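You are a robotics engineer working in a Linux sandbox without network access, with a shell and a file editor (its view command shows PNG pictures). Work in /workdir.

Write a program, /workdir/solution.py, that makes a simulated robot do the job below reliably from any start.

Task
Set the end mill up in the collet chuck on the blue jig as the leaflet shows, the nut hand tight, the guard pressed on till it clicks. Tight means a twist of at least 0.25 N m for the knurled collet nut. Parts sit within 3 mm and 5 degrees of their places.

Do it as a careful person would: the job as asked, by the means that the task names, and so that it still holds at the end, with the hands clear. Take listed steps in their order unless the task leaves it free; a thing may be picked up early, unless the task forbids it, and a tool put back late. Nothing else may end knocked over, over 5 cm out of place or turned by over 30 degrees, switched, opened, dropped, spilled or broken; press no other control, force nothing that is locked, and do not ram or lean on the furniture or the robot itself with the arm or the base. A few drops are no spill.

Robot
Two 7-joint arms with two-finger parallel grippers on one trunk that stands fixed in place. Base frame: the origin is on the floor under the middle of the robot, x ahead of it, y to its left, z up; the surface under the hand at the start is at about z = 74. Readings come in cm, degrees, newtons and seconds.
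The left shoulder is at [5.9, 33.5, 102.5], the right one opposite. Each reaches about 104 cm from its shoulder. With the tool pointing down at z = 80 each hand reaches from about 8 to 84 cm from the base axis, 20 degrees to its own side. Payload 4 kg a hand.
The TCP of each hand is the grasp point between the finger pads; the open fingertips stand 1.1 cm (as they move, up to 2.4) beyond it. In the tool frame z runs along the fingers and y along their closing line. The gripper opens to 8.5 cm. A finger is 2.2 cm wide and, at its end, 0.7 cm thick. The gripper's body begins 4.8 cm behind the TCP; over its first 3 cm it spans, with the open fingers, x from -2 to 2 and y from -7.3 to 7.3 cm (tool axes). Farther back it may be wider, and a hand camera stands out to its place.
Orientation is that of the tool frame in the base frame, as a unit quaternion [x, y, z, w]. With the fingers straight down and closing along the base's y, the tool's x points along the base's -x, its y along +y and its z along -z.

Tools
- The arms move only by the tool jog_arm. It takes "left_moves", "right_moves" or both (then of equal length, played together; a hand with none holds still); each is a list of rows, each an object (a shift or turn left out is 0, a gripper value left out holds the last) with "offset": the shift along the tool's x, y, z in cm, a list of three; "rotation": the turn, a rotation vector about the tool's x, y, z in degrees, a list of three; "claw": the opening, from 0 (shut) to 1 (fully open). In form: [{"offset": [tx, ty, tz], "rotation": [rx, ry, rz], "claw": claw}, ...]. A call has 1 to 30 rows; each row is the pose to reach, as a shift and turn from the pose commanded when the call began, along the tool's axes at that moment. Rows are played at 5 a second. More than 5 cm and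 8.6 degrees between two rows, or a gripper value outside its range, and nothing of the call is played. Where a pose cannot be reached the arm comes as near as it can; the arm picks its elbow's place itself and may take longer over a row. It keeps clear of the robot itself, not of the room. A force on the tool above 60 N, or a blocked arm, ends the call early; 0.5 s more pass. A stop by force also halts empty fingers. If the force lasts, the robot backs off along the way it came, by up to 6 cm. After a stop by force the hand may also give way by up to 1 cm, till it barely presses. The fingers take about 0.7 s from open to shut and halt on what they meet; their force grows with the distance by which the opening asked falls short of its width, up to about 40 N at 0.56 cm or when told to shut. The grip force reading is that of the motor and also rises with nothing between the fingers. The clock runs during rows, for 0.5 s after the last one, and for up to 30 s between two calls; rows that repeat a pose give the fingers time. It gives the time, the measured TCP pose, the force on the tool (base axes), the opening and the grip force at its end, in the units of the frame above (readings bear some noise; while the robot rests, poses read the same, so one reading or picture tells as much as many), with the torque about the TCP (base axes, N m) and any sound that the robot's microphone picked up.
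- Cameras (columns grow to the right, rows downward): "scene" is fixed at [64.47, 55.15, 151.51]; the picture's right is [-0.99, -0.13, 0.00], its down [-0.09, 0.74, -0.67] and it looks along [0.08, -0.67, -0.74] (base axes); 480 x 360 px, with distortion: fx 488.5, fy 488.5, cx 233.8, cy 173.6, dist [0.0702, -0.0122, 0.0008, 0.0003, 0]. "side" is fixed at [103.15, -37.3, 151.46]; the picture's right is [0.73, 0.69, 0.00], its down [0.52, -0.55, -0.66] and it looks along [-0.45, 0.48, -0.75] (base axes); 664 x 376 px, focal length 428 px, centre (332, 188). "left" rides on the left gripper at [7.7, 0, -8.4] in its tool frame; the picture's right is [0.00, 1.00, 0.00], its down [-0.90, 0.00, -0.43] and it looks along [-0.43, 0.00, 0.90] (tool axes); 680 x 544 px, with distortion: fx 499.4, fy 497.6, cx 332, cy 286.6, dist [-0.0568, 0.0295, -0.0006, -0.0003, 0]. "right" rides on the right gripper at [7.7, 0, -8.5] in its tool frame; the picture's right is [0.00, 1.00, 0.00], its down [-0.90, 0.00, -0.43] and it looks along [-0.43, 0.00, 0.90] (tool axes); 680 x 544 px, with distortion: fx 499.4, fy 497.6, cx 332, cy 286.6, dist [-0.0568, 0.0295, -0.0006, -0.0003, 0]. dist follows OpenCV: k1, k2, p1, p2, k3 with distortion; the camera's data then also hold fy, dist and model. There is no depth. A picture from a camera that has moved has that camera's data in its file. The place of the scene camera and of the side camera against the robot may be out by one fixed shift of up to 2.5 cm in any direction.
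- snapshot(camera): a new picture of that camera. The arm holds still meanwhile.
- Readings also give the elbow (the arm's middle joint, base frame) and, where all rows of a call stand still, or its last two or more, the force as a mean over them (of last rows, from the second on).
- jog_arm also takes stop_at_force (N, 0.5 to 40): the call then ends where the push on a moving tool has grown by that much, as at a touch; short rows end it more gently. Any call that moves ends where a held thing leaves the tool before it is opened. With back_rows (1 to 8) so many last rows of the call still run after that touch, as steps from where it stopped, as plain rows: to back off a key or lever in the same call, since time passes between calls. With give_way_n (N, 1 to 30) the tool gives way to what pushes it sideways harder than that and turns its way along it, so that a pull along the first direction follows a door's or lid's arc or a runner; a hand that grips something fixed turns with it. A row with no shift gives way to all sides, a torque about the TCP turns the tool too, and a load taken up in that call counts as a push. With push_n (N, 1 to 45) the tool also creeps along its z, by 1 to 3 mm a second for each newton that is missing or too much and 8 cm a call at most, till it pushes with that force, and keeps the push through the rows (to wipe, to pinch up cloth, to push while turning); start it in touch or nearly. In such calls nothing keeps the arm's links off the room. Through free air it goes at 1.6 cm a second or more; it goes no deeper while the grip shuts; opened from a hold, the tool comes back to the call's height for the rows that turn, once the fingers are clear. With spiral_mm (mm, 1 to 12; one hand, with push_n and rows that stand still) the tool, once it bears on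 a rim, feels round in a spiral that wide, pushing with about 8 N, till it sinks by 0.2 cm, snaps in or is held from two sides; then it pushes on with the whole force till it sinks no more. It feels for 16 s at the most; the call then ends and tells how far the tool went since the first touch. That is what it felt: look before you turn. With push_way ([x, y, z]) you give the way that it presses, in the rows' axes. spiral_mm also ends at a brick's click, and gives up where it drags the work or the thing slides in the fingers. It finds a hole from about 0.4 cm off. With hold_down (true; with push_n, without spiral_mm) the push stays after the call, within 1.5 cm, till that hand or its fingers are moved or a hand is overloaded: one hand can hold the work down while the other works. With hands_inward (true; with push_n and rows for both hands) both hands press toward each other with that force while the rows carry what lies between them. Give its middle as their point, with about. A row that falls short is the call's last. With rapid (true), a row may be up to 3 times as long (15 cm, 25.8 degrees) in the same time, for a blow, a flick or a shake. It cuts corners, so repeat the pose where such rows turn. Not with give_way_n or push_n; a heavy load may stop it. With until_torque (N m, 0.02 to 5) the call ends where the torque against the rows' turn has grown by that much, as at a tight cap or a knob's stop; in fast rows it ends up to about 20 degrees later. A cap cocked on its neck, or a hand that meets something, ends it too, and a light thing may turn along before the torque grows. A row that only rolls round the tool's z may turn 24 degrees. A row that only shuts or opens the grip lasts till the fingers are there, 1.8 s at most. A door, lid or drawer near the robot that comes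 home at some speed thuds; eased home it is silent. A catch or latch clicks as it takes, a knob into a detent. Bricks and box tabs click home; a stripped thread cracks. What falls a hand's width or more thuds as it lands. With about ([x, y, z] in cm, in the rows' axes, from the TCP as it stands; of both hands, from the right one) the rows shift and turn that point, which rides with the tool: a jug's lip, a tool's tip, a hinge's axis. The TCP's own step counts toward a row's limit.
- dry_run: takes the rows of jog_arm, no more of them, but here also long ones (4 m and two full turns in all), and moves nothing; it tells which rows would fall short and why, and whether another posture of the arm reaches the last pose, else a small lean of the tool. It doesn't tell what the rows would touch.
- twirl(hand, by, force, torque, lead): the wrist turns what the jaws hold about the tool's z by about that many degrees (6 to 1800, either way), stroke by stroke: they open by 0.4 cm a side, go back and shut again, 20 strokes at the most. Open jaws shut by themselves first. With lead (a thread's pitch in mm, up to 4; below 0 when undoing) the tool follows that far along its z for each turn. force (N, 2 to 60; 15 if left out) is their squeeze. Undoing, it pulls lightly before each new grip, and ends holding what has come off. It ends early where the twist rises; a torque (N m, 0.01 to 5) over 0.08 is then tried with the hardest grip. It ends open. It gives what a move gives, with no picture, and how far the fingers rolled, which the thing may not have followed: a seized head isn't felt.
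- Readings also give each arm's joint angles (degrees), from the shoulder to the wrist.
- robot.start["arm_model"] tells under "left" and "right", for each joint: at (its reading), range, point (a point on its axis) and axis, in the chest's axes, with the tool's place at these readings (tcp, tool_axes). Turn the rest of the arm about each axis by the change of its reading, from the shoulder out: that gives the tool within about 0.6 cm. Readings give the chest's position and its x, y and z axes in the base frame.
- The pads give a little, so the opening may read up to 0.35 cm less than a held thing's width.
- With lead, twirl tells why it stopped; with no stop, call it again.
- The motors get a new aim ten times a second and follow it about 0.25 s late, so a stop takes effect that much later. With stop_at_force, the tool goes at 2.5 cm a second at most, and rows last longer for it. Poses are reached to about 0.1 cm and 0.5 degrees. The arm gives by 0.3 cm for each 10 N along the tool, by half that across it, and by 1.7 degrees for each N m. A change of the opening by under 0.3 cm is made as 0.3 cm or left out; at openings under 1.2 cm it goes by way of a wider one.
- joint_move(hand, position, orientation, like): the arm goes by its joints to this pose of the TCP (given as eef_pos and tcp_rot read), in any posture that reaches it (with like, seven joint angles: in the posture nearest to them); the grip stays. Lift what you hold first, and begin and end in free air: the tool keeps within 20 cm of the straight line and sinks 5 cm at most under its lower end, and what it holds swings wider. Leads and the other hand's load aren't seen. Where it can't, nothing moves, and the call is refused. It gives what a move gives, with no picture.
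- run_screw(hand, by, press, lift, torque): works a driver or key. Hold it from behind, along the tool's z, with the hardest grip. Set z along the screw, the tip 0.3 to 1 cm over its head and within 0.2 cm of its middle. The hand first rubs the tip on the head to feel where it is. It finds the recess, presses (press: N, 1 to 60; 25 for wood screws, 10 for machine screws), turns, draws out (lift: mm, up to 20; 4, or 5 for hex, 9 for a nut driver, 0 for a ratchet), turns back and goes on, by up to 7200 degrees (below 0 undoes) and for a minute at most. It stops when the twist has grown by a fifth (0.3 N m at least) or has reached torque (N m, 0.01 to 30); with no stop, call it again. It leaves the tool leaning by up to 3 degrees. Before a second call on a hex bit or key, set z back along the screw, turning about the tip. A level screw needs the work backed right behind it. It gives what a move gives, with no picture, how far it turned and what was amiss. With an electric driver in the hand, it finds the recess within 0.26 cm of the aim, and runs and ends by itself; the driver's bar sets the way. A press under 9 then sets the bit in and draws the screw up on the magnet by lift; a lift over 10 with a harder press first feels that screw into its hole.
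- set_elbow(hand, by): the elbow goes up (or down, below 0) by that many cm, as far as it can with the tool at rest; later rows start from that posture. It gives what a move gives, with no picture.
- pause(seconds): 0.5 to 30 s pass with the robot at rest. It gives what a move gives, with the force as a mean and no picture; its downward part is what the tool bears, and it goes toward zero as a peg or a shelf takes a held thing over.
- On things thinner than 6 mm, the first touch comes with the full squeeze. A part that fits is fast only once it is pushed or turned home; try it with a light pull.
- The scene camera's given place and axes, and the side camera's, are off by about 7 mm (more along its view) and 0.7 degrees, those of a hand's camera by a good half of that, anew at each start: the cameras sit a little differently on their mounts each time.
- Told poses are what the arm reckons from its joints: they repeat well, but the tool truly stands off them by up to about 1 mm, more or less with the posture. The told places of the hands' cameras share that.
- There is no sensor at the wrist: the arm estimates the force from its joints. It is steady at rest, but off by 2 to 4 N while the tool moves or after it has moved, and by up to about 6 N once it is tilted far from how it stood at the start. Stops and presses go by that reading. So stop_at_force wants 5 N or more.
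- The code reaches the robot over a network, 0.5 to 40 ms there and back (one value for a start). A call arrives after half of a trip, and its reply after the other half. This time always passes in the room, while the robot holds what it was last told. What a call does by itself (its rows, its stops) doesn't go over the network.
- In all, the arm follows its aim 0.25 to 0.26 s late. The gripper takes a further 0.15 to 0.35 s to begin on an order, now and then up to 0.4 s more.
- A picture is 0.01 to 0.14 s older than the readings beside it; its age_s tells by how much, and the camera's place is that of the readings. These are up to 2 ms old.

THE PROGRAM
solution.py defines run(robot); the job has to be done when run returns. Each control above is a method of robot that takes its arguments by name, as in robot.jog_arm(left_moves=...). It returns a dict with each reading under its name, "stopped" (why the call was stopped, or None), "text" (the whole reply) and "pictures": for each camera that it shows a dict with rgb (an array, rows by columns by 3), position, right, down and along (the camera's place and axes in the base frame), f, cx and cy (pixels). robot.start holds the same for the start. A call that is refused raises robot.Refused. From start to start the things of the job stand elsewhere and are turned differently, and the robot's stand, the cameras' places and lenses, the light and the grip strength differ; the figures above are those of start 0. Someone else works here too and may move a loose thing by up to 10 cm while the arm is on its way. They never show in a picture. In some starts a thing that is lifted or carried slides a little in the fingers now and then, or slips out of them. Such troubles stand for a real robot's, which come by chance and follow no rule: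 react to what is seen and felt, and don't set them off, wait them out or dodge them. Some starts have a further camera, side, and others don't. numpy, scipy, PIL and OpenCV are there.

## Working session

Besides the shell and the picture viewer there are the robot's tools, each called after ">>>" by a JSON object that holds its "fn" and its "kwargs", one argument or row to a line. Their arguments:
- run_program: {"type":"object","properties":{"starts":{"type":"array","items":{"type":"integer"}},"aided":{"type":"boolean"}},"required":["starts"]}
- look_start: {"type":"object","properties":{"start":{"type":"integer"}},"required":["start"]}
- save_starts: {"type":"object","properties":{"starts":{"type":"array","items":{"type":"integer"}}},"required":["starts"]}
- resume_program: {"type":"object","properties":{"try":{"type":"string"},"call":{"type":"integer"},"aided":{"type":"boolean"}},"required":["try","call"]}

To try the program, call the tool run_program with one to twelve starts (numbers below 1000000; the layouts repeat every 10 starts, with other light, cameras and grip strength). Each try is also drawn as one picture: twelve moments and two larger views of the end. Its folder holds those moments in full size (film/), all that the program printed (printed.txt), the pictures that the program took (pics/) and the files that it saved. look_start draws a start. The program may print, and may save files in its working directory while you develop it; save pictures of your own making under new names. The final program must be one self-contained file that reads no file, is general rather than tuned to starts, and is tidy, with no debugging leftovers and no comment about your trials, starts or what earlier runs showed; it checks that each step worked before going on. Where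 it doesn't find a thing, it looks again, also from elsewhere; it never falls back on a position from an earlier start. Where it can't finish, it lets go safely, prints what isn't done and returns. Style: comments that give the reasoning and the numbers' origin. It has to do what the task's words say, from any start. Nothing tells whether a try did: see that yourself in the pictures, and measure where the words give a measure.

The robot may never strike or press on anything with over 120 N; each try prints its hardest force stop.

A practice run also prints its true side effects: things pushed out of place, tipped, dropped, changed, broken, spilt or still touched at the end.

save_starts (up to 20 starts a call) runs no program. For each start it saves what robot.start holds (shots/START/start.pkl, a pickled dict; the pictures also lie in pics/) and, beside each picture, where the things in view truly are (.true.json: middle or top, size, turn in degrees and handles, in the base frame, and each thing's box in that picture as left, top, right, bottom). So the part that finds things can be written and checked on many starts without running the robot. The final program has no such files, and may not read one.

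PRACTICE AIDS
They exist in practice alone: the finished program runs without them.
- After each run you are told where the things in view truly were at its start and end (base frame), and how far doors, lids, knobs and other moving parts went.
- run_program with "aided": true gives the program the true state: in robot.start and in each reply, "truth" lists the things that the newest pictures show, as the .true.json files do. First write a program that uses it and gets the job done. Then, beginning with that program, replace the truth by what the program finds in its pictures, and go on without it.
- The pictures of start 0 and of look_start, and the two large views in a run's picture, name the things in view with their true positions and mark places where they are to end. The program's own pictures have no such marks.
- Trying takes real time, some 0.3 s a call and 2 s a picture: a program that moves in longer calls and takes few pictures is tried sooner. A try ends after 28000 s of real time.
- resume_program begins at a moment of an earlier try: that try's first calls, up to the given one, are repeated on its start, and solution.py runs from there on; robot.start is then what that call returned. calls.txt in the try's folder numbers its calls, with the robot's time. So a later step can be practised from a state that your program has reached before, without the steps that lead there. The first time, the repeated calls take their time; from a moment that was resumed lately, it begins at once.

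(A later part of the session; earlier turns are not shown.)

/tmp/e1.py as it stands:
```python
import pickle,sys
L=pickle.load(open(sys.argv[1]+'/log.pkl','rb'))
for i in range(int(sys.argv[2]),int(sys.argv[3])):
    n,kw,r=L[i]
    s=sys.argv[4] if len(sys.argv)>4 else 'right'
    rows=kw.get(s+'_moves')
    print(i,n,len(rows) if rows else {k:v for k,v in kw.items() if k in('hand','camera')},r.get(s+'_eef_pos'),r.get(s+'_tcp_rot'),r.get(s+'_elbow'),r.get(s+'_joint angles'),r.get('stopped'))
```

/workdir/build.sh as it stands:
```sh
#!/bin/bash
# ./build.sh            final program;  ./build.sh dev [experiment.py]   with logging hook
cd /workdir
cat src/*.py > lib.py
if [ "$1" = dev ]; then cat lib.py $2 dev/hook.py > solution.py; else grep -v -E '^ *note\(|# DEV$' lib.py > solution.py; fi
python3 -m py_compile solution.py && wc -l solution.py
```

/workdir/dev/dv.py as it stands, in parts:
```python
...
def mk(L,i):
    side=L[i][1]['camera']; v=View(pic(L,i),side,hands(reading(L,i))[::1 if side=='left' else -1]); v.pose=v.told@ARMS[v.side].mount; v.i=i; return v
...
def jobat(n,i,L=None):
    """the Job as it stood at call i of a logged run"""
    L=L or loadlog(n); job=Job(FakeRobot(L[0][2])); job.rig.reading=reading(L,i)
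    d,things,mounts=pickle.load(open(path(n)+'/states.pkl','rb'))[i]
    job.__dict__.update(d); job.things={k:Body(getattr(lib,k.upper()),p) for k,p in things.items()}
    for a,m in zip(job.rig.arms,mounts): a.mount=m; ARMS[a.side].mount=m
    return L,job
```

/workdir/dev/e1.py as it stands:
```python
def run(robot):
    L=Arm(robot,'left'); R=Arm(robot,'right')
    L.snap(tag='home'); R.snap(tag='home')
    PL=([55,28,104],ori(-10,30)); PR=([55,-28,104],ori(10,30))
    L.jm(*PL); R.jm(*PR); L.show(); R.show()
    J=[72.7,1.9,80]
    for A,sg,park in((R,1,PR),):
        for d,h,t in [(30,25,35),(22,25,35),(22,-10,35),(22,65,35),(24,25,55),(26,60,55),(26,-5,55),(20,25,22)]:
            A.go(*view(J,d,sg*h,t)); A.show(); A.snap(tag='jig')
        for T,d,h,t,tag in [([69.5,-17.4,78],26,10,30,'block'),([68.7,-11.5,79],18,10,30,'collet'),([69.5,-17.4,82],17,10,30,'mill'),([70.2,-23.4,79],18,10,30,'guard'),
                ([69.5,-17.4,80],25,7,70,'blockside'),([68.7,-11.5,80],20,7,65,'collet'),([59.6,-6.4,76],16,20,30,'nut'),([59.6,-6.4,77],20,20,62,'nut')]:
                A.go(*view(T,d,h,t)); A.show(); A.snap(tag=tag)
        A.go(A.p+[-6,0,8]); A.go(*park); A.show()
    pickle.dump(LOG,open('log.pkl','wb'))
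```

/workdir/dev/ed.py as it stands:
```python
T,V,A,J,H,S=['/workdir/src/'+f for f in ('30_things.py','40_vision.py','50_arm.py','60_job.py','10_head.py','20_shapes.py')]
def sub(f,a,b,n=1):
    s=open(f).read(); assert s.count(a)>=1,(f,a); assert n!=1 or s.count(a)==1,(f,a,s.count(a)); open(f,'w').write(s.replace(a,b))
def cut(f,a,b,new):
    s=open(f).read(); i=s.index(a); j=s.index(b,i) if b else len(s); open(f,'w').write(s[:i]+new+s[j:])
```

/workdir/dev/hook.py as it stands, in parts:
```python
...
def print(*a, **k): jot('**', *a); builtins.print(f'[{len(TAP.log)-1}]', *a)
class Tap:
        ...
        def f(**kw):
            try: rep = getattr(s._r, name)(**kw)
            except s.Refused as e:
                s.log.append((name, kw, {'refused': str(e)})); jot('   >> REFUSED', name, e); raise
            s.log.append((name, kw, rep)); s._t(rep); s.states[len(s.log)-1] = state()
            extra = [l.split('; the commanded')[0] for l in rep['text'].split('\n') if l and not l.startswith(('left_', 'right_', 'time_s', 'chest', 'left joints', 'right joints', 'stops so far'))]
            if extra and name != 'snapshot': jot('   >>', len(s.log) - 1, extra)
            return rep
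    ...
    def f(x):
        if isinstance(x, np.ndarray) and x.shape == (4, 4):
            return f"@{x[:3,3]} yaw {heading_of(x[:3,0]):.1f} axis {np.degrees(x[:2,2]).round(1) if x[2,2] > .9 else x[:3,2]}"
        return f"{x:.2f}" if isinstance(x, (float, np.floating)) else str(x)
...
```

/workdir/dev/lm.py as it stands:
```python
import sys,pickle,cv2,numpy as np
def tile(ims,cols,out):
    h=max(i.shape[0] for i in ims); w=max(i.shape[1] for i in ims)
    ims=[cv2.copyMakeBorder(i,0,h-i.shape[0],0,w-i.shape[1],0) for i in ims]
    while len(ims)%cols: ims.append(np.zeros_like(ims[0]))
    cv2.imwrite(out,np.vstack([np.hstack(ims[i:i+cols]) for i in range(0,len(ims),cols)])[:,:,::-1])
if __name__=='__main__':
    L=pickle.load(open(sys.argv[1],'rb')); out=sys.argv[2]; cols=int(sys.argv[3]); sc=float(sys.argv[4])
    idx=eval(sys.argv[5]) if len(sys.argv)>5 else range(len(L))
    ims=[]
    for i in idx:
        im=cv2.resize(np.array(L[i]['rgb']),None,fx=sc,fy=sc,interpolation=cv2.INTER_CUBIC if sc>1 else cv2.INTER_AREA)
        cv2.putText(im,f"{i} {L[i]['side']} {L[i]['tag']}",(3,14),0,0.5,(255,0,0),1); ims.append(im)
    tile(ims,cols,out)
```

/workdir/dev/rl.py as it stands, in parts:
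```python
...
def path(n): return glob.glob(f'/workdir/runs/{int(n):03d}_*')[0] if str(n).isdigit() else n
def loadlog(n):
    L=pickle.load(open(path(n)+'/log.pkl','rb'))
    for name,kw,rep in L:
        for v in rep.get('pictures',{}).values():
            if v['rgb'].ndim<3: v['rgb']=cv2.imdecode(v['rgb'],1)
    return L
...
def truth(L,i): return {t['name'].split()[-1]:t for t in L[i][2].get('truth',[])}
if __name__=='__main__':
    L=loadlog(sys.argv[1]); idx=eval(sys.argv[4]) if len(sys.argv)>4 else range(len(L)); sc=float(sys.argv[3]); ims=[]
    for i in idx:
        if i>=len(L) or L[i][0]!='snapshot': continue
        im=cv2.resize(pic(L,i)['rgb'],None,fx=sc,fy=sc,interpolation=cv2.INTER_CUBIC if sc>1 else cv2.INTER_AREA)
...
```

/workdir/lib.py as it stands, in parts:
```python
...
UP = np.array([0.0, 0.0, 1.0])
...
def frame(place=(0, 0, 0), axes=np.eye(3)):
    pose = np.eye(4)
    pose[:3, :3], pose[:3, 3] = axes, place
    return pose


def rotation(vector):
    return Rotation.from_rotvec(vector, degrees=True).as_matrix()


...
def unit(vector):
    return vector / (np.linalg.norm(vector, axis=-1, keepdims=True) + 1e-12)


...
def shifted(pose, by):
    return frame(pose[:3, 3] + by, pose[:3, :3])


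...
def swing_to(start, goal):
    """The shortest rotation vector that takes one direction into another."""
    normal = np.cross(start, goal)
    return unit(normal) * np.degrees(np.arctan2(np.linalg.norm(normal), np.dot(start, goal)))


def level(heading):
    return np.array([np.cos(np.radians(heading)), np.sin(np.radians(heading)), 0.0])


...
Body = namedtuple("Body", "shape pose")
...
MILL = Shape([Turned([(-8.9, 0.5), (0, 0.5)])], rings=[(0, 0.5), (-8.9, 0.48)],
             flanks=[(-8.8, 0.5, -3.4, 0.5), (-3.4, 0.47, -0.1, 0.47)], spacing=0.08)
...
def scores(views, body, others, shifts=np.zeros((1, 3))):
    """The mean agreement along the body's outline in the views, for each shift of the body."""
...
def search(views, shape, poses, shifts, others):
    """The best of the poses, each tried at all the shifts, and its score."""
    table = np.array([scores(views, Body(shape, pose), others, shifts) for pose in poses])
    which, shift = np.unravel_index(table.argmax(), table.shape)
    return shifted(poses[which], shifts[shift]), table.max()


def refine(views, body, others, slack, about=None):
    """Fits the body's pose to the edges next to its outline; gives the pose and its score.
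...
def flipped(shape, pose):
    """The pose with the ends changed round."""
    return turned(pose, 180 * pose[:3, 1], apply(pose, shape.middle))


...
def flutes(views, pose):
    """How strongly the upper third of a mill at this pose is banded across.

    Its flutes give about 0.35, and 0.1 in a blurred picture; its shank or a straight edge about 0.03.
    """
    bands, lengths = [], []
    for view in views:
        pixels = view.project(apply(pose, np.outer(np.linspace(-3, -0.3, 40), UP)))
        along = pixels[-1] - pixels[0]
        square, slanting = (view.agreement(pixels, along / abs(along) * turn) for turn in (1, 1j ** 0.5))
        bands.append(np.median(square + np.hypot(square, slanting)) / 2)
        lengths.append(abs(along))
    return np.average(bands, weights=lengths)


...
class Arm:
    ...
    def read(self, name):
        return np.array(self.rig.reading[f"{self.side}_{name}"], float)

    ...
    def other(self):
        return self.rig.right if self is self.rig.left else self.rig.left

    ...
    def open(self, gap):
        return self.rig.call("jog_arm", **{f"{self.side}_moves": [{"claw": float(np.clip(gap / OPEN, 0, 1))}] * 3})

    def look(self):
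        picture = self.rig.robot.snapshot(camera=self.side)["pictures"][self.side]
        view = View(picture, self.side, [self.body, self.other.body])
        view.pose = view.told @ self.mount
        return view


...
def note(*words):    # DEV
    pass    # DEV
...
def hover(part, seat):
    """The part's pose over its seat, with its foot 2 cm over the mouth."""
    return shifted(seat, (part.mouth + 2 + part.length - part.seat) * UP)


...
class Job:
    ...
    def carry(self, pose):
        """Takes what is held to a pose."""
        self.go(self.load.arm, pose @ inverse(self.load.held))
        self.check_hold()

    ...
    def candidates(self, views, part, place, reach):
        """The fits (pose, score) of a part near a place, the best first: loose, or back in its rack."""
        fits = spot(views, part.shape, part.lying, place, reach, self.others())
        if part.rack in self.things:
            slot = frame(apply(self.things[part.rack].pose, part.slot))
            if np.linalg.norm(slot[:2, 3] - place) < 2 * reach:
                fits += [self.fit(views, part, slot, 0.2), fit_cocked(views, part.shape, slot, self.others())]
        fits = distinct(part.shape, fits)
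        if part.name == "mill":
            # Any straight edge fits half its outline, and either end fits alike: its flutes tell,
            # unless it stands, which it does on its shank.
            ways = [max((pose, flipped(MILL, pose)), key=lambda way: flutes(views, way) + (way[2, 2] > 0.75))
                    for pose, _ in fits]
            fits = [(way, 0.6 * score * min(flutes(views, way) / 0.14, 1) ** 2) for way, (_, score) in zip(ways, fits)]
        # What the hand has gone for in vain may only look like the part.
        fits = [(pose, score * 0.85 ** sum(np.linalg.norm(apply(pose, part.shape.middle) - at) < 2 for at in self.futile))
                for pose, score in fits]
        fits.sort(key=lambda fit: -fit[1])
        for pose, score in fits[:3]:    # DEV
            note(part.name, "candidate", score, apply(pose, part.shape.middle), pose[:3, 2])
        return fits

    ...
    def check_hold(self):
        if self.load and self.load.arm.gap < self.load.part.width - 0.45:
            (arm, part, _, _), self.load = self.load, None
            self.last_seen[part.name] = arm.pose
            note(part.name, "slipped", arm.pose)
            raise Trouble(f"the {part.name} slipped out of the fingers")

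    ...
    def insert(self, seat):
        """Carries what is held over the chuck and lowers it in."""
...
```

```bash
cd /workdir && cat dev/rl.py | head -40; cat > /tmp/fl.py <<'EOF'
from dv import *
import re,glob,sys
from multiprocessing import Pool
def vec(s): return np.array(s.replace(',',' ').split(),float)
def work(f):
    run=f[:-10]; out=[]; L=None
    for l in open(f):
        m=re.search(r'\[(\d+) .*\] mill candidate (\S+) \[(.*?)\] \[(.*?)\].*T \[(.*?)\] \S+ (\d+)',l)
        if not m: continue
        call=int(m[1]); sc=float(m[2])/(0.6 if run>='runs/035' else 1); mid,ax,T=vec(m[3]),unit(vec(m[4])),vec(m[5])
        d=np.linalg.norm(mid-T)
        if 1<d<3 or (d>3 and sc<.2): continue
        L=L or loadlog(run); _,job=jobat(run,call,L)
        idx=[i for i in range(call,max(call-14,0),-1) if L[i][0]=='snapshot']
        # back to the view from above
        V=[]
        for i in idx:
            V.append(mk(L,i))
            if V[-1].pose[2,2]<-.97: break
        V=V[::-1]
        pose=frame(mid+4.45*ax,rotation(swing_to(UP,ax)))
        others=job.others('mill')
        pose,s=refine(V,Body(MILL,pose),others,[.03,.03,.03,.3,.3,.3],frame(mid))
        out.append((run[5:],call,d<1,sc,s,[round(flutes([v],pose),2) for v in V],[round(flutes([v],flipped(MILL,pose)),2) for v in V],[round(scores([v],Body(MILL,pose),others)[0],2) for v in V],mid,ax))
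    return out
if __name__=='__main__':
    F=[f for f in sorted(glob.glob('runs/03*/notes.txt')) if 'mill candidate' in open(f).read()]
    R=sum(Pool(4).map(work,F),[])
    pickle.dump(R,open('/tmp/fl.pkl','wb'))
    for t in (True,False):
        print('TRUE' if t else 'FALSE')
        for r in R:
            if r[2]==t: print(r[0],r[1],f'{r[3]:.2f} {r[4]:.2f}',*[np.array(x) for x in r[5:]])
EOF
nproc; timeout 560 ./py /tmp/fl.py
```

```text
"""replay-log helpers"""
import sys,pickle,glob; sys.path[:0]=['/workdir','/workdir/dev']
import numpy as np, cv2
from lm import tile
np.set_printoptions(suppress=True,precision=2,linewidth=200)
def path(n): return glob.glob(f'/workdir/runs/{int(n):03d}_*')[0] if str(n).isdigit() else n
def loadlog(n):
    L=pickle.load(open(path(n)+'/log.pkl','rb'))
    for name,kw,rep in L:
        for v in rep.get('pictures',{}).values():
            if v['rgb'].ndim<3: v['rgb']=cv2.imdecode(v['rgb'],1)
    return L
def pic(L,i): return next(iter(L[i][2]['pictures'].values()))
def reading(L,i):
    while 'left_eef_pos' not in L[i][2]: i-=1
    return L[i][2]
def truth(L,i): return {t['name'].split()[-1]:t for t in L[i][2].get('truth',[])}
if __name__=='__main__':
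    L=loadlog(sys.argv[1]); idx=eval(sys.argv[4]) if len(sys.argv)>4 else range(len(L)); sc=float(sys.argv[3]); ims=[]
    for i in idx:
        if i>=len(L) or L[i][0]!='snapshot': continue
        im=cv2.resize(pic(L,i)['rgb'],None,fx=sc,fy=sc,interpolation=cv2.INTER_CUBIC if sc>1 else cv2.INTER_AREA)
        cv2.putText(im,f"{i} {L[i][1]['camera']}",(3,14),0,0.5,(255,0,0),1); ims.append(im)
    tile(ims,int(sys.argv[2]),'/tmp/a.png')
2
TRUE
030_start23 5 0.53 0.55 [0.19 0.63] [0.01 0.01] [0.55 0.49] [ 85.56 -24.02  74.52] [ 0.46  0.89 -0.  ]
030_start23 15 0.65 0.65 [0.36 0.35 0.15] [0.01 0.04 0.02] [0.68 0.49 0.67] [ 85.6  -23.92  74.31] [0.46 0.89 0.  ]
030_start23 29 0.35 0.66 [0.1  0.18] [0.01 0.01] [0.64 0.61] [ 79.85 -33.61  74.46] [ 0.04  1.   -0.  ]
030_start23 39 0.31 0.66 [0.12 0.07 0.15] [0.02 0.   0.01] [0.62 0.55 0.69] [ 79.82 -33.65  74.34] [0.06 1.   0.  ]
030_start23 53 0.54 0.54 [0.34 0.19] [0.01 0.  ] [0.5  0.53] [ 73.71 -33.18  74.44] [0.57 0.82 0.  ]
030_start23 63 0.60 0.59 [0.21 0.3  0.73] [0.04 0.   0.  ] [0.48 0.61 0.56] [ 73.47 -33.17  74.57] [ 0.58  0.81 -0.  ]
030_start23 63 0.59 0.64 [0.38 0.27 0.8 ] [0.03 0.   0.  ] [0.59 0.66 0.54] [ 73.7  -33.18  74.36] [0.57 0.82 0.  ]
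030_start23 63 0.51 0.55 [0.42 0.12 0.7 ] [0.02 0.   0.  ] [0.5  0.6  0.45] [ 74.11 -32.64  74.33] [ 0.58  0.81 -0.01]
030_start23 84 0.59 0.64 [0.1  0.24] [0.01 0.01] [0.56 0.65] [ 74.82 -33.77  74.45] [0.55 0.84 0.  ]
030_start23 94 0.64 0.64 [0.3  0.28 0.43] [0.06 0.01 0.  ] [0.57 0.64 0.59] [ 74.72 -33.77  74.38] [ 0.58  0.81 -0.  ]
030_start23 108 0.30 0.59 [0.19 0.09] [0.01 0.  ] [0.59 0.54] [ 70.02 -37.14  74.5 ] [ 0.33  0.94 -0.  ]
030_start23 118 0.64 0.63 [0.13 0.04 0.36] [0.01 0.01 0.01] [0.61 0.55 0.62] [ 70.18 -37.32  74.38] [0.29 0.96 0.  ]
030_start23 139 0.25 0.61 [0.08 0.14] [0.08 0.01] [0.67 0.51] [ 64.07 -33.38  74.59] [-0.4   0.92 -0.  ]
032_start41 166 0.53 0.64 [0.17 0.09] [0.02 0.  ] [0.59 0.64] [ 82.06 -19.67  74.36] [-0.19  0.98  0.  ]
032_start41 176 0.73 0.73 [0.32 0.32 0.12] [0.01 0.01 0.03] [0.73 0.67 0.66] [ 82.18 -19.61  74.44] [-0.2   0.98  0.  ]
032_start41 190 0.59 0.59 [0.12 0.31] [0.02 0.01] [0.45 0.65] [ 76.45 -18.64  74.42] [-0.26  0.97  0.  ]
032_start41 200 0.73 0.73 [0.27 0.53 0.1 ] [0.02 0.01 0.01] [0.76 0.63 0.67] [ 76.64 -18.53  74.45] [-0.26  0.97  0.  ]
032_start41 214 0.68 0.67 [0.33 0.5 ] [0.17 0.  ] [0.72 0.54] [ 74.21 -10.96  74.45] [-0.33  0.94  0.  ]
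032_start41 224 0.66 0.66 [0.27 0.3  0.12] [0.04 0.01 0.  ] [0.71 0.59 0.55] [ 74.22 -10.98  74.44] [-0.34  0.94  0.  ]
032_start41 238 0.62 0.62 [0.24 0.24] [0.04 0.03] [0.65 0.5 ] [ 71.21 -11.81  74.43] [-0.31  0.95 -0.  ]
032_start41 248 0.68 0.68 [0.27 0.13 0.17] [0.07 0.16 0.01] [0.7  0.56 0.63] [ 71.23 -11.9   74.47] [-0.31  0.95  0.  ]
032_start41 262 0.61 0.61 [0.39 0.38] [0.05 0.02] [0.68 0.48] [ 73.28 -11.3   74.44] [-0.03  1.    0.  ]
032_start41 272 0.62 0.62 [0.41 0.27 0.11] [0.05 0.01 0.  ] [0.66 0.48 0.61] [ 73.3  -11.28  74.38] [-0.03  1.    0.  ]
032_start41 295 0.63 0.63 [0.26 0.16] [0. 0.] [0.76 0.46] [ 54.97 -17.9   74.55] [ 0.  1. -0.]
032_start41 305 0.65 0.65 [0.27 0.15 0.32] [0.01 0.01 0.08] [0.73 0.47 0.62] [ 54.95 -17.9   74.46] [-0.  1. -0.]
034_start41 179 0.59 0.59 [0.53 0.28] [0.45 0.3 ] [0.36 0.6 ] [ 70.41 -22.18  78.76] [-0.01 -0.01  1.  ]
034_start41 186 0.60 0.00 [0.91 0.54 0.02] [0.01 0.14 0.02] [0. 0. 0.] [ 70.36 -22.21  78.78] [ 0.  0. -1.]
034_start41 213 0.59 0.55 [0.65 0.15] [0.04 0.01] [0.64 0.4 ] [ 54.83 -18.06  74.53] [-0.01 -1.   -0.  ]
034_start41 223 0.61 0.60 [0.12 0.29 0.15] [0.01 0.   0.03] [0.65 0.43 0.61] [ 54.84 -18.    74.5 ] [-0.01 -1.   -0.  ]
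034_start44 194 0.57 0.56 [0.44 0.56] [0.01 0.25] [0.23 0.62] [ 70.09 -19.52  78.76] [ 0.    0.02 -1.  ]
034_start44 203 0.55 0.00 [0.33 0.05 0.49] [0.89 0.2  0.11] [0. 0. 0.] [ 70.08 -19.58  78.88] [ 0.  0. -1.]
034_start44 228 0.70 0.70 [0.63 0.11] [0.02 0.  ] [0.7  0.64] [ 54.6  -12.25  74.53] [-0.49 -0.87 -0.  ]
034_start44 238 0.72 0.70 [0.5  0.11 0.12] [0.11 0.   0.04] [0.72 0.66 0.59] [ 54.62 -12.34  74.61] [-0.49 -0.87 -0.  ]
034_start46 205 0.50 0.53 [0.12 0.58] [0.24 0.23] [0.27 0.56] [ 71.97 -25.85  79.02] [ 0.09  0.   -1.  ]
034_start46 212 0.51 0.54 [0.72 0.45 0.28] [0.65 0.31 0.2 ] [0.09 0.53 0.59] [ 72.01 -25.85  78.71] [ 0.01 -0.   -1.  ]
034_start46 236 0.71 0.70 [0.8 0.1] [0.08 0.02] [0.72 0.62] [54.89 -7.88 74.49] [-0.52 -0.86 -0.  ]
034_start46 246 0.71 0.69 [0.28 0.11 0.12] [0.06 0.01 0.04] [0.66 0.63 0.65] [54.8  -8.06 74.56] [-0.52 -0.86 -0.  ]
034_start47 188 0.58 0.55 [0.08 0.38] [0.49 0.22] [0.2  0.62] [ 71.92 -25.92  78.71] [ 0.01 -0.   -1.  ]
034_start47 195 0.52 0.00 [0.57 0.15 0.01] [0.83 0.1  0.24] [0. 0. 0.] [ 71.85 -25.94  78.68] [-0. -0. -1.]
034_start47 220 0.66 0.63 [0.74 0.22] [0.14 0.01] [0.65 0.54] [ 54.46 -16.01  74.46] [ 0.01 -1.   -0.  ]
034_start47 240 0.63 0.66 [0.17 0.25 0.16] [0.03 0.01 0.01] [0.66 0.55 0.64] [ 54.45 -15.98  74.42] [ 0.01 -1.   -0.  ]
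034_start47 254 0.66 0.67 [0.13 0.25] [0.   0.04] [0.61 0.65] [ 63.66 -13.64  74.5 ] [ 0.16 -0.99 -0.  ]
034_start47 274 0.74 0.72 [0.27 0.4  0.29] [0.   0.08 0.01] [0.66 0.73 0.65] [ 63.69 -13.71  74.39] [ 0.17 -0.99  0.  ]
034_start47 319 0.50 0.61 [0.1  0.07] [0. 0.] [0.56 0.61] [93.53 22.03 74.5 ] [ 0.15 -0.99 -0.  ]
034_start47 335 0.46 0.66 [0.05 0.21] [0.   0.01] [0.61 0.64] [93.41 22.04 74.5 ] [ 0.15 -0.99 -0.  ]
034_start48 171 0.53 0.53 [0.81 0.45] [0.93 0.16] [0.25 0.57] [ 70.14 -19.65  78.8 ] [ 0.    0.02 -1.  ]
034_start48 180 0.52 0.52 [0.81 0.49 0.23] [0.94 0.43 0.24] [0.17 0.55 0.51] [ 70.09 -19.74  78.78] [-0.01 -0.   -1.  ]
034_start48 204 0.63 0.60 [0.55 0.32] [0.02 0.  ] [0.62 0.53] [ 57.44 -28.05  74.51] [-0.35 -0.94 -0.  ]
034_start48 214 0.65 0.64 [0.5  0.29 0.13] [0.04 0.03 0.  ] [0.65 0.53 0.64] [ 57.42 -28.05  74.49] [-0.34 -0.94 -0.  ]
034_start48 234 0.50 0.50 [0.42 0.48] [0.01 0.01] [0.54 0.38] [60.83  9.43 74.52] [0.37 0.93 0.  ]
034_start48 243 0.48 0.67 [0.11 0.26 0.03] [0.03 0.   0.01] [0.74 0.56 0.57] [60.81  9.56 74.46] [ 0.37  0.93 -0.  ]
035_start57 109 0.52 0.52 [0.02 0.2 ] [0.32 0.36] [0.25 0.57] [ 72.06 -25.71  78.62] [ 0.01 -0.    1.  ]
035_start57 116 0.57 0.57 [0.01 0.21 0.19] [0.31 0.47 0.43] [0.14 0.55 0.63] [ 72.   -25.69  78.66] [ 0.01 -0.    1.  ]
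035_start58 111 0.60 0.64 [0.05 0.26] [0.02 0.  ] [0.56 0.66] [ 58.93 -17.1   74.55] [ 0.16  0.99 -0.  ]
035_start58 121 0.67 0.70 [0.35 0.49 0.32] [0.04 0.   0.05] [0.72 0.65 0.58] [ 58.88 -16.8   74.28] [0.16 0.99 0.01]
035_start58 146 0.70 0.69 [0.23 0.19] [0.19 0.01] [0.71 0.61] [ 54.97 -28.25  74.45] [-0.01  1.    0.  ]
035_start58 156 0.38 0.69 [0.12 0.1  0.1 ] [0.02 0.   0.01] [0.73 0.54 0.68] [ 55.   -28.27  74.34] [-0.01  1.    0.  ]
035_start58 172 0.65 0.65 [0.28 0.11] [0.12 0.02] [0.7  0.54] [ 54.99 -28.24  74.48] [-0.01  1.    0.  ]
035_start58 188 0.57 0.55 [0.05 0.26] [0.01 0.  ] [0.64 0.37] [ 55.   -28.    74.49] [-0.01  1.    0.  ]
035_start58 233 0.60 0.78 [0.11 0.13] [0.01 0.  ] [0.75 0.72] [ 54.39 -28.69  74.46] [-0.08  1.    0.  ]
035_start58 243 0.40 0.71 [0.12 0.1  0.06] [0.01 0.01 0.02] [0.76 0.59 0.65] [ 54.38 -28.72  74.38] [-0.07  1.    0.  ]
035_start58 249 0.70 0.70 [0.2 0.1] [0.11 0.  ] [0.72 0.63] [ 54.37 -28.7   74.48] [-0.08  1.    0.  ]
FALSE
030_start23 5 0.39 0.39 [0.19 0.32] [0. 0.] [0.51 0.2 ] [ 89.79 -30.06  74.42] [-0.95  0.32 -0.  ]
030_start23 29 0.21 0.40 [0.11 0.2 ] [0.03 0.08] [0.42 0.3 ] [ 91.4 -30.5  74.5] [-0.99  0.1  -0.  ]
030_start23 84 0.21 0.21 [0.02 0.65] [0.04 0.05] [ 0.4  -0.11] [ 92.82 -23.48  74.51] [ 0.09  1.   -0.  ]
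032_start41 190 0.41 0.41 [0.03 0.28] [0.   0.03] [0.38 0.4 ] [88.56 -5.1  74.55] [-0.99  0.11 -0.  ]
032_start41 214 0.40 0.40 [0.21 0.11] [0.01 0.01] [0.4  0.35] [88.55 -5.27 74.44] [-0.97  0.24  0.  ]
032_start41 238 0.27 0.41 [0.04 0.17] [0.   0.01] [0.65 0.11] [88.65 -3.57 74.49] [-0.99 -0.12  0.  ]
032_start41 262 0.20 -0.04 [0.07 0.09] [0.02 0.  ] [ 0.   -0.07] [ 72.63 -14.65  78.45] [-0.  0. -1.]
032_start41 295 0.47 0.52 [0.24 0.11] [0.06 0.  ] [0.55 0.41] [ 67.88 -23.22  75.92] [-0.09  0.94 -0.32]
034_start44 194 0.49 0.53 [0.02 0.24] [0. 0.] [0.73 0.26] [ 85.96 -24.78  74.51] [-0.99  0.17 -0.  ]
034_start44 228 0.38 0.42 [0.67 0.04] [0.09 0.01] [0.58 0.21] [ 66.62 -23.05  76.41] [ 0.15  0.99 -0.01]
034_start44 228 0.35 0.35 [0.72 0.02] [0.23 0.04] [0.56 0.05] [ 67.73 -15.62  76.38] [-0.15 -0.99 -0.01]
034_start46 205 0.33 0.37 [0.55 0.15] [0.02 0.09] [0.33 0.38] [ 73.06 -29.19  77.21] [-0.35  0.9   0.26]
034_start46 205 0.33 0.33 [0.01 0.46] [0.01 0.06] [0.18 0.65] [ 76.1  -28.67  74.51] [-0.06  1.   -0.  ]
034_start46 236 0.35 0.39 [0.42 0.  ] [0.07 0.02] [0.59 0.03] [ 68.85 -21.64  76.14] [ 0.05 -1.    0.04]
034_start47 188 0.28 0.06 [0.44 0.18] [0.13 0.23] [0.03 0.06] [ 82.98 -17.22  78.45] [-0. -0. -1.]
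034_start47 220 0.68 0.72 [0.24 0.47] [0.03 0.05] [0.59 0.75] [ 69.23 -26.96  76.11] [-0.44  0.9   0.02]
034_start47 254 0.74 0.79 [0.12 0.45] [0.02 0.05] [0.66 0.82] [ 69.25 -27.18  76.29] [-0.46  0.89  0.07]
034_start47 254 0.35 0.33 [0.88 0.26] [0.19 0.01] [0.23 0.29] [ 64.29 -17.82  78.45] [ 0.  0. -1.]
034_start47 304 0.47 0.45 [0.   0.74] [0.   0.54] [0.45 0.  ] [72.89 14.97 74.5 ] [0.38 0.93 0.  ]
034_start47 313 0.45 0.45 [0.05 0.34 0.05] [0.01 0.01 0.  ] [0.38 0.33 0.59] [73.65 17.14 74.63] [ 0.33  0.94 -0.  ]
034_start47 313 0.35 0.52 [0.05 0.14 0.13] [0.   0.01 0.01] [0.44 0.64 0.39] [72.23 13.   74.63] [-0.33 -0.94 -0.  ]
034_start47 335 0.33 0.33 [0.17 0.11] [0. 0.] [0.32 0.3 ] [72.46 19.96 74.51] [ 0.95 -0.32 -0.  ]
034_start47 351 0.25 0.24 [0.   0.17] [0.15 0.01] [0.04 0.29] [66.49 13.8  79.26] [-0. -0.  1.]
034_start47 363 0.40 0.39 [0.17 0.13] [0.01 0.04] [0.31 0.4 ] [67.62 21.48 74.65] [-0.94  0.33 -0.  ]
034_start47 378 0.45 0.57 [0.   0.18] [0.   0.12] [ 0.58 -0.02] [72.86 14.56 74.5 ] [0.35 0.94 0.  ]
034_start47 401 0.28 0.28 [0.1  0.28] [0. 0.] [0.46 0.05] [ 85.36 -17.14  74.51] [-0.97  0.26  0.  ]
034_start47 401 0.26 0.26 [0.3 0.1] [0.01 0.  ] [0.25 0.23] [70.98 -3.72 74.45] [-1.    0.09  0.  ]
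034_start47 411 0.23 0.08 [0.11 0.48 0.13] [0.14 0.02 0.05] [ 0.15  0.09 -0.05] [ 83.91 -16.83  78.46] [ 0.  0. -1.]
034_start47 422 0.37 0.33 [0.63 0.02] [0.14 0.04] [0.2  0.36] [ 83.44 -15.86  78.45] [-0.  0.  1.]
034_start47 422 0.36 0.37 [0.03 0.46] [0.01 0.02] [0.5  0.16] [ 86.96 -11.92  74.5 ] [-0.34 -0.94 -0.  ]
034_start47 422 0.20 0.36 [0.25 0.04] [0.04 0.01] [0.22 0.41] [85.78 -9.66 78.45] [-0.  0.  1.]
034_start47 431 0.34 0.43 [0.04 0.24 0.04] [0.   0.02 0.02] [0.62 0.27 0.31] [ 86.41 -17.87  74.36] [-0.93  0.36  0.  ]
034_start47 431 0.30 0.32 [0.02 0.45 0.01] [0. 0. 0.] [0.43 0.09 0.34] [ 85.12 -13.08  74.55] [-0.36 -0.93  0.  ]
034_start47 431 0.21 0.09 [0.01 0.57 0.14] [0.06 0.02 0.06] [0.14 0.05 0.01] [ 84.03 -16.9   78.46] [-0.  0. -1.]
034_start47 459 0.27 0.34 [0.01 0.28 0.04] [0.   0.01 0.01] [0.73 0.09 0.18] [ 89.72 -18.88  74.49] [-0.97  0.26 -0.  ]
034_start47 459 0.20 0.21 [0.59 0.07 0.06] [0.01 0.03 0.01] [ 0.33 -0.1   0.32] [ 91.18 -15.74  74.22] [-0.27 -0.96 -0.  ]
034_start47 465 0.32 0.14 [0.82 0.36] [0.03 0.05] [0.11 0.11] [ 87.25 -18.26  78.45] [-0. -0. -1.]
034_start47 465 0.23 0.26 [0.92 0.7 ] [0.92 0.38] [0.63 0.13] [ 72.14 -26.29  78.85] [-0.11  0.09 -0.99]
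034_start47 483 0.24 0.26 [0.27 0.32] [0.   0.02] [0.46 0.07] [ 91.33 -19.29  74.41] [-0.99  0.14  0.  ]
034_start47 483 0.20 0.21 [0.04 0.83] [0.01 0.01] [ 0.47 -0.16] [ 93.23 -14.    74.49] [-0.2  -0.98 -0.  ]
034_start47 493 0.29 0.42 [0.06 0.24 0.02] [0.   0.02 0.01] [0.71 0.32 0.14] [ 93.45 -19.8   74.35] [-0.98  0.19  0.  ]
034_start47 512 0.53 0.55 [0.05 0.24] [0. 0.] [0.74 0.33] [ 96.7  -20.23  74.3 ] [-1.    0.09 -0.  ]
034_start47 519 0.34 0.43 [0.09 0.15] [0. 0.] [0.37 0.45] [ 92.76 -18.29  74.51] [-0.12 -0.99  0.  ]
034_start47 519 0.24 0.26 [0.6 0. ] [0.1 0. ] [0.06 0.35] [ 70.09 -17.92  81.03] [-0. -0.  1.]
034_start47 519 0.23 0.27 [0.82 0.57] [0.43 0.22] [0.62 0.14] [ 72.08 -26.03  78.8 ] [-0.12  0.14 -0.98]
034_start47 537 0.58 0.58 [0.02 0.41] [0.01 0.02] [0.57 0.52] [95.09 -0.75 74.44] [ 0.13  0.99 -0.  ]
034_start47 537 0.31 -0.01 [0.55 0.25] [0.28 0.02] [-0.02 -0.  ] [68.57 -3.16 79.53] [ 0. -0. -1.]
034_start47 537 0.24 0.56 [0.   0.17] [0.   0.23] [0.56 0.  ] [72.97 14.5  74.5 ] [-0.37 -0.93 -0.  ]
034_start47 546 0.29 0.28 [0.21 0.04 0.33] [0.17 0.04 0.03] [0.14 0.38 0.19] [69.78 -3.14 79.55] [ 0. -0.  1.]
034_start47 566 0.32 0.32 [0.   0.48] [0.14 0.03] [0.32 0.  ] [72.16 12.61 74.5 ] [ 0.27  0.96 -0.  ]
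034_start47 566 0.25 0.31 [0.06 0.12] [0.65 0.03] [0.05 0.37] [70.01 -3.   79.53] [-0. -0.  1.]
034_start47 566 0.22 0.56 [0.   0.18] [0. 0.] [0.45 0.56] [66.83 11.89 74.43] [ 0.96 -0.28 -0.02]
034_start47 603 0.49 0.60 [0.02 0.26] [0.01 0.02] [0.58 0.55] [95.03 -0.96 74.52] [ 0.13  0.99 -0.  ]
034_start47 603 0.31 0.02 [0.48 0.27] [0.82 0.02] [0.01 0.02] [68.59 -3.19 79.54] [ 0. -0. -1.]
034_start47 622 0.25 0.25 [0.04 0.15] [0.01 0.01] [0.06 0.3 ] [67.18 13.55 79.25] [-0. -0.  1.]
034_start47 634 0.26 0.27 [0.15 0.25 0.09] [0.01 0.02 0.  ] [0.35 0.28 0.15] [64.4  12.98 74.47] [-0.95  0.31 -0.  ]
034_start47 662 0.25 0.25 [0.   0.16] [0.   0.02] [0.05 0.29] [66.5  13.8  79.26] [-0. -0.  1.]
034_start47 676 0.61 0.68 [0.05 0.46] [0.02 0.  ] [0.6  0.48] [72.96 -3.5  74.48] [-1.    0.01 -0.  ]
034_start47 698 0.57 0.58 [0.01 0.4 ] [0.01 0.02] [0.57 0.51] [95.14 -0.46 74.44] [ 0.13  0.99 -0.  ]
034_start47 698 0.23 -0.02 [0.47 0.15] [0.64 0.01] [-0.01 -0.02] [68.57 -3.21 79.53] [ 0. -0. -1.]
034_start47 698 0.21 0.39 [0.01 0.24] [0.   0.01] [0.41 0.31] [77.69  3.25 75.48] [-0.    1.    0.05]
034_start47 709 0.30 0.31 [0.22 0.04 0.33] [0.06 0.02 0.05] [0.16 0.41 0.2 ] [69.76 -3.12 79.56] [-0. -0.  1.]
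034_start47 729 0.31 0.31 [0.48 0.11] [0.79 0.04] [0.04 0.37] [70.01 -3.01 79.53] [-0. -0.  1.]
034_start47 729 0.30 0.28 [0.   0.61] [0.03 0.02] [0.28 0.  ] [72.22 12.61 74.5 ] [0.25 0.97 0.  ]
034_start47 738 0.20 0.19 [0.78 0.18 0.2 ] [0.43 0.13 0.04] [0.25 0.18 0.14] [69.64 -2.93 79.52] [-0.  0.  1.]
034_start47 765 0.24 -0.02 [0.39 0.22] [0.8  0.03] [-0.02 -0.01] [68.56 -3.21 79.53] [ 0. -0. -1.]
034_start47 771 0.26 0.25 [0.26 0.21] [0.01 0.  ] [0.27 0.19] [70.91 -3.67 74.45] [-1.    0.08  0.  ]
034_start47 771 0.24 0.15 [0.34 0.25] [0. 0.] [ 0.33 -0.21] [75.04 -3.56 74.5 ] [ 1. -0.  0.]
034_start47 781 0.27 0.29 [0.07 0.18 0.16] [0. 0. 0.] [0.24 0.33 0.22] [70.98 -3.89 74.45] [-1.    0.01  0.  ]
034_start47 787 0.24 0.26 [0.01 0.41] [0.04 0.02] [0.26 0.  ] [72.99 13.54 74.5 ] [ 0.25  0.97 -0.  ]
034_start47 796 0.47 0.48 [0.12 0.13 0.22] [0.   0.02 0.02] [0.34 0.62 0.4 ] [72.24 12.57 74.52] [-0.33 -0.94 -0.  ]
034_start48 171 0.39 0.38 [0.08 0.35] [0. 0.] [0.51 0.21] [ 87.88 -23.56  74.47] [-1.    0.04 -0.  ]
034_start48 204 0.44 0.47 [0.37 0.02] [0.47 0.04] [0.17 0.67] [ 67.13 -21.88  76.1 ] [ 0.15  0.99 -0.04]
035_start58 146 0.57 0.64 [0.28 0.08] [0.12 0.12] [0.53 0.67] [ 66.85 -22.18  76.61] [0.12 0.99 0.05]
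035_start58 172 0.52 0.54 [0.04 0.14] [0.04 0.04] [0.26 0.62] [ 67.28 -20.06  76.12] [-0.14 -0.99 -0.01]
035_start58 194 0.37 0.43 [0.04 0.22] [0.02 0.04] [0.47 0.33] [ 88.57 -24.55  74.5 ] [-0.97  0.24 -0.  ]
035_start58 233 0.22 0.58 [0.3  0.06] [0.07 0.03] [0.5  0.59] [ 67.6  -17.07  76.25] [-0.13 -0.99 -0.02]
035_start58 249 0.52 0.56 [0.07 0.1 ] [0.04 0.05] [0.27 0.64] [ 67.27 -20.07  76.12] [-0.14 -0.99 -0.01]
035_start58 249 0.47 0.57 [0.01 0.18] [0.01 0.08] [0.4  0.66] [ 66.24 -23.4   76.88] [-0.03  0.97  0.24]
```

```bash
cd /workdir && python3 - <<'EOF'
import sys; sys.path.insert(0,'dev')
from ed import *
sub(J,'flutes(views, way) / 0.14','flutes(views, way) / 0.1')
sub(V,'Its flutes give about 0.35, and 0.1 in a blurred picture; its shank or a straight edge about 0.03.','Its flutes give 0.1 to 0.5, as the light falls; its shank or a straight edge gives about 0.03.')
EOF
cat dev/strokes.py; grep -E "stroke|inspected" runs/035_start57/notes.txt | cut -c1-150; python3 /tmp/e1.py runs/035_start52 132 156 | cut -c1-250; cut -c1-230 runs/035_start52/notes.txt | sed -n 48,75p
```

```text
import sys,glob,itertools
for r in sorted(glob.glob(sys.argv[1])):
    c=[l.split()[-1] for l in open(r+'/calls.txt')]
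    n=max(len(list(g)) for k,g in itertools.groupby(c) if k=='jog_arm')
    print(r,'strokes about',(n-3)//4)
[61 295s] holder inspected 0.69 @[73.03  1.96 87.99] yaw 90.6 axis [-0.1  0.1] [ 0.01 -0.01  0.08]   T [73.0, 1.9, 81.8] -89.0 0 [75.7, 88.0]
[92 431s] collet inspected 0.73 @[73.    1.95 88.99] yaw 180.0 axis [0.8 0.2] [-0.02 -0.02  0.08]   T [73.0, 2.0, 87.1] 5.0 0 [85.2, 89.0]
[142 761s] mill inspected 0.48 @[73.    1.95 94.08] yaw 180.0 axis [0.1 0.8] [-0.01 -0.02  0.07]   T [72.9, 1.9, 89.6] -42.0 0 [85.2, 94.1]
[182 939s] nut inspected 0.81 @[73.01  1.95 89.86] yaw 180.0 axis [-0.5 -0.2] [-0.   -0.02  0.1 ]   T [73.0, 2.0, 88.5] -135.0 0 [87.2, 89.8]
[190 974s] stroke 90.24 False -15.24 -0.03 4.20 24.30 [-2.9  1.1  0.8]
[195 995s] stroke 180.12 False -14.88 0.05 4.20 23.20 [-3.  -0.7 -0.8]
[200 1015s] stroke 270.35 False -15.23 0.07 4.20 23.90 [ 0.1  0.7 -1.7]
[205 1037s] stroke 360.26 False -14.91 -0.01 4.20 24.40 [ 1.6  0.3 -0.5]
[210 1061s] stroke 450.29 False -15.03 0.16 4.20 23.60 [-0.9 -0.6 -1.1]
[215 1084s] stroke 540.55 False -15.26 -0.03 4.20 23.60 [ 0.3 -0.4 -1.6]
[220 1113s] stroke 630.96 False -15.41 -0.04 4.20 23.50 [-2.2 -0.3 -0.3]
[225 1137s] stroke 720.81 False -14.85 -0.03 4.20 23.40 [ 0.3  1.2 -1.5]
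[230 1161s] stroke 810.60 False -14.79 0.00 4.20 23.60 [ 0.2  0.2 -0.5]
[235 1185s] stroke 900.51 False -14.91 -0.05 4.20 23.70 [-3.5 -1.3  0.7]
[240 1209s] stroke 991.13 False -15.62 -0.04 4.20 23.60 [-2.1 -0.4 -1.1]
[245 1233s] stroke 1081.36 False -15.24 0.18 4.20 23.90 [-1.8 -0.9 -0.8]
[250 1265s] stroke 1171.10 False -14.73 0.20 4.17 23.90 [ 1.  -1.3  0.1]
[255 1294s] stroke 1260.41 False -14.31 0.18 4.17 23.60 [ 0.9  0.7 -1.7]
[260 1314s] stroke 1350.43 False -15.02 0.04 4.20 23.70 [ 2.1 -0.2  0.8]
[265 1332s] stroke 1439.75 False -14.32 0.12 4.20 24.10 [ 3.3 -0.2  0.7]
[270 1348s] stroke 1453.46 True 61.30 0.09 4.13 24.10 [ 0.5  0.5 -0.2]
[274 1357s] stroke 1468.00 True 60.46 0.10 4.17 23.80 [ 1.   0.1 -0.4]
[278 1364s] stroke 1479.95 True 63.05 0.04 4.09 23.80 [ 0.  -0.4  1. ]
[286 1378s] nut inspected 0.80 @[73.   2.  89.4] yaw 180.0 axis [-0.5 -0.1] [-0.02  0.03  0.09]   T [73.0, 2.0, 88.1] -161.0 0 [86.8, 89.4]
[315 1493s] guard inspected 0.79 @[72.89  1.94 94.65] yaw 180.0 axis [-0.6 -0.6] [-0.13 -0.03  0.19]   T [72.9, 2.0, 92.8] -50.0 0 [91.0, 94.6]
[328 1536s] guard inspected 0.79 @[72.95  2.   94.53] yaw 180.0 axis [-0.5 -0.5] [-0.07  0.03  0.07]   T [73.0, 2.0, 92.7] -51.0 0 [90.9, 94.5]
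132 jog_arm 10 [56.87, -21.16, 81.19] [0.973, 0.086, 0.215, -0.019] [30.91, -32.51, 136.39] [2.5, 36.6, -16.1, 115.9, 73.1, 11.4, -73.7] None
133 snapshot {'camera': 'right'} None None None None None
134 jog_arm 1 [56.93, -21.22, 80.12] [0.973, 0.086, 0.215, -0.019] [31.39, -30.91, 136.01] [5.9, 37.4, -11.1, 116.2, 77.1, 8.3, -78.5] None
135 jog_arm 8 [56.85, -21.2, 77.16] [0.973, 0.082, 0.215, -0.018] [31.1, -20.01, 133.7] [28.5, 41.8, 20.5, 117.8, 74.5, -11.3, -82.9] None
136 jog_arm 3 [56.84, -21.22, 77.16] [0.973, 0.082, 0.215, -0.019] [31.09, -20.11, 133.69] [28.5, 41.8, 20.5, 117.8, 74.5, -11.4, -82.9] None
137 jog_arm 6 [56.72, -21.19, 93.6] [0.973, 0.081, 0.217, -0.018] [18.62, -17.09, 139.39] [54.0, 28.1, 56.1, 110.7, 133.5, -34.4, -142.0] None
138 jog_arm 6 [66.35, -7.48, 96.79] [0.917, 0.334, 0.203, -0.075] [26.5, -15.51, 134.79] [41.9, 39.3, 42.1, 78.6, 133.2, -54.7, -128.8] None
139 jog_arm 4 [72.7, 1.53, 98.78] [0.846, 0.486, 0.189, -0.107] [35.09, -15.2, 127.22] [32.6, 53.5, 36.3, 42.6, 131.8, -74.2, -126.4] None
140 snapshot {'camera': 'right'} None None None None None
141 snapshot {'camera': 'left'} None None None None None
142 jog_arm 5 [72.68, 1.39, 97.57] [0.843, 0.487, 0.194, -0.118] [35.1, -15.4, 127.19] [32.2, 53.5, 35.3, 45.5, 130.4, -72.2, -123.8] None
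143 jog_arm 24 [72.55, 1.51, 91.71] [0.846, 0.484, 0.193, -0.117] [35.4, -14.31, 125.99] [33.6, 55.5, 34.5, 52.7, 128.1, -64.8, -119.2] None
144 jog_arm 7 [72.64, 1.43, 90.4] [0.844, 0.485, 0.2, -0.114] [35.5, -14.49, 126.12] [33.2, 55.4, 32.2, 55.1, 128.9, -61.3, -117.5] None
145 jog_arm 3 [72.65, 1.44, 90.4] [0.844, 0.485, 0.199, -0.114] [35.49, -14.41, 126.11] [33.2, 55.5, 32.3, 55.0, 128.9, -61.4, -117.7] None
146 jog_arm 5 [72.66, 1.32, 102.08] [0.844, 0.485, 0.199, -0.114] [34.82, -16.1, 128.11] [31.6, 51.9, 36.2, 40.1, 131.6, -76.8, -127.6] None
147 joint_move {'hand': 'right'} [65.83, -1.26, 102.45] [0.866, 0.193, 0.452, -0.098] [31.8, -37.09, 135.5] [-7.2, 39.1, -58.0, 102.8, 108.8, 34.2, -92.8] None
148 jog_arm 3 [65.79, -1.28, 95.83] [0.866, 0.192, 0.449, -0.102] [36.3, -37.2, 131.29] [-6.3, 47.4, -57.6, 107.0, 124.8, 39.8, -105.2] None
149 jog_arm 3 [65.79, -1.3, 95.81] [0.867, 0.191, 0.45, -0.102] [36.3, -37.2, 131.29] [-6.3, 47.4, -57.6, 107.0, 124.7, 39.8, -105.1] None
150 snapshot {'camera': 'right'} None None None None None
151 snapshot {'camera': 'left'} None None None None None
152 jog_arm 3 [65.77, -1.31, 101.81] [0.867, 0.19, 0.449, -0.102] [32.1, -37.09, 135.3] [-7.2, 39.6, -57.8, 103.2, 109.8, 34.1, -94.1] None
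153 joint_move {'hand': 'right'} [72.37, 1.73, 101.79] [0.937, 0.252, 0.233, -0.061] [36.39, -26.39, 130.8] [13.5, 48.2, -35.7, 51.7, 31.9, 59.2, -12.7] None
154 jog_arm 2 [72.53, 1.67, 98.74] [0.937, 0.25, 0.236, -0.063] [36.89, -26.71, 130.38] [12.8, 48.9, -34.8, 56.1, 32.5, 53.9, -14.1] None
155 jog_arm 3 [72.51, 1.71, 98.75] [0.937, 0.25, 0.234, -0.065] [36.91, -26.7, 130.31] [12.7, 49.1, -35.0, 55.9, 32.2, 54.1, -13.9] None
[118 649s] block surveyed 0.94 @[ 72.67 -16.83  73.86] yaw 85.0 axis [ 0. -0.]   T [72.8, -16.9, 75.3] -95.0 0 [74.0, 76.6]
[118 650s] nut surveyed 0.89 @[ 64.95 -18.44  76.72] yaw 5.6 axis [0. 0.]   T [65.1, -18.5, 75.3] -63.0 0 [74.0, 76.6]
[118 651s] nut measured 0.90 @[ 64.95 -18.44  76.79] yaw 11.2 axis [0. 0.]   T [65.1, -18.5, 75.3] -63.0 0 [74.0, 76.6]
[118 665s] plan 8.92 right 1.20 @[ 64.44 -18.45  77.08] yaw 1.2 axis [ 0.42  0.01 -0.91] then @[72.66  1.56 90.  ] yaw 59.9 axis [ 0.21  0.37 -0.91]
[121 684s] nut measured 0.02 @[ 65.23 -18.73  76.79] yaw 5.6 axis [0. 0.]   T [57.5, -21.2, 75.3] -55.0 0 [74.0, 76.6]
[121 684s] 
** To put the nut in place: the nut is no longer where it was.
[125 693s] stand surveyed 0.52 @[73.4   0.87 74.  ] yaw -0.0 axis [0. 0.]   T [61.7, 11.6, 78.4] -113.0 0 [74.0, 82.8]
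[125 694s] block surveyed 0.93 @[ 72.71 -16.81  73.89] yaw 84.9 axis [ 0. -0.]   T [72.8, -16.9, 75.3] -95.0 0 [74.0, 76.6]
[125 694s] nut surveyed 0.79 @[ 57.4  -21.09  76.64] yaw 2.8 axis [0. 0.]   T [57.5, -21.2, 75.3] -55.0 0 [74.0, 76.6]
[125 701s] plan 8.29 right 12.80 @[ 56.91 -21.2   76.92] yaw 12.8 axis [ 0.41  0.09 -0.91] then @[72.66  1.56 90.  ] yaw 59.9 axis [ 0.21  0.37 -0.91]
[127 716s] block surveyed 0.42 @[ 72.14 -23.05  73.92] yaw 84.9 axis [0. 0.]   T [72.8, -16.9, 75.3] -95.0 0 [74.0, 76.6]
[127 716s] nut surveyed 0.90 @[ 57.38 -21.1   76.72] yaw 5.6 axis [0. 0.]   T [57.5, -21.2, 75.3] -55.0 0 [74.0, 76.6]
[127 716s] nut measured 0.91 @[ 57.39 -21.1   76.81] yaw -0.0 axis [0. 0.]   T [57.5, -21.2, 75.3] -55.0 0 [74.0, 76.6]
[127 725s] plan 8.28 right 10.00 @[ 56.89 -21.19  77.09] yaw 10.0 axis [ 0.42  0.07 -0.91] then @[72.66  1.56 90.  ] yaw 59.9 axis [ 0.21  0.37 -0.91]
[133 741s] nut measured 0.85 @[ 57.39 -21.12  76.8 ] yaw 2.8 axis [0. 0.]   T [57.5, -21.2, 75.3] -55.0 0 [74.0, 76.6]
[136 749s] nut gap 4.16   T [57.5, -21.1, 75.3] -55.0 0 [74.0, 76.6]
[141 765s] nut held 0.81 @[72.98  2.09 98.29] yaw 49.6 axis [0.1 1.3] [72.97  2.03 95.69] expected [72.94  2.01 95.9 ]   T [73.0, 2.0, 97.0] -5.0 0 [95.6, 98.3]
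[144 784s] nut lowered @[72.92  2.   89.93] yaw 49.7 axis [-0.6 -0. ] to go [ 0.01 -0.    0.3 ] [0.8 2.3 0.5]   T [73.0, 2.0, 88.5] -5.0 0 [87.2, 89.9]
[151 804s] nut inspected 0.73 @[72.83  1.94 89.82] yaw 179.9 axis [-0.4 -0.7] [-0.08 -0.06  0.09]   T [73.0, 2.0, 88.5] -5.0 0 [87.2, 89.8]
[159 837s] stroke 89.68 False -14.68 0.02 4.13 36.70 [ 1.   0.2 -0.5]
[164 860s] stroke 179.39 False -14.70 0.09 4.13 36.80 [ 0.9 -0.2 -5.5]
[169 882s] stroke 269.12 False -14.73 0.13 4.08 37.00 [ 0.3 -1.2  0.9]
[174 908s] stroke 358.92 False -14.79 0.14 4.08 36.70 [-1.3  0.2 -1.4]
[179 928s] stroke 449.30 False -15.38 0.04 4.08 35.60 [ 3.3 -0.2 -0.3]
[184 953s] stroke 539.59 False -15.29 0.09 4.05 37.00 [ 2.4 -1.1 -0.8]
[189 972s] stroke 629.59 False -15.00 0.15 4.05 37.10 [ 2.5  1.  -0.8]
[194 996s] stroke 719.62 False -15.03 0.15 4.05 36.60 [-0.3 -0.9 -1.6]
```

```bash
cd /workdir && cat > dev/x_drop3.py <<'EOF'
# each part is dropped once over the chuck, a little off
_line = Job.line_up
DROPPED=set(globals().get('SPARE',()))
def _dropline(self, seat):
    arm,part,held,_=self.load
    if part.name not in DROPPED:
        DROPPED.add(part.name); rng=np.random.default_rng()
        off=rng.uniform(.15,.9)*level(rng.uniform(0,360))+rng.uniform(0,1.5)*UP
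        self.carry(shifted(hover(part,seat),off)); self.check_hold()
        arm.open(part.width+1.5); arm.open(0); self.rig.call('pause',seconds=2); arm.other.look(); note(part.name,'DROPPED',off)
        self.check_hold()
    return _line(self, seat)
Job.line_up=_dropline
EOF
./build.sh dev dev/x_drop3.py
```

```text
1741 solution.py
```

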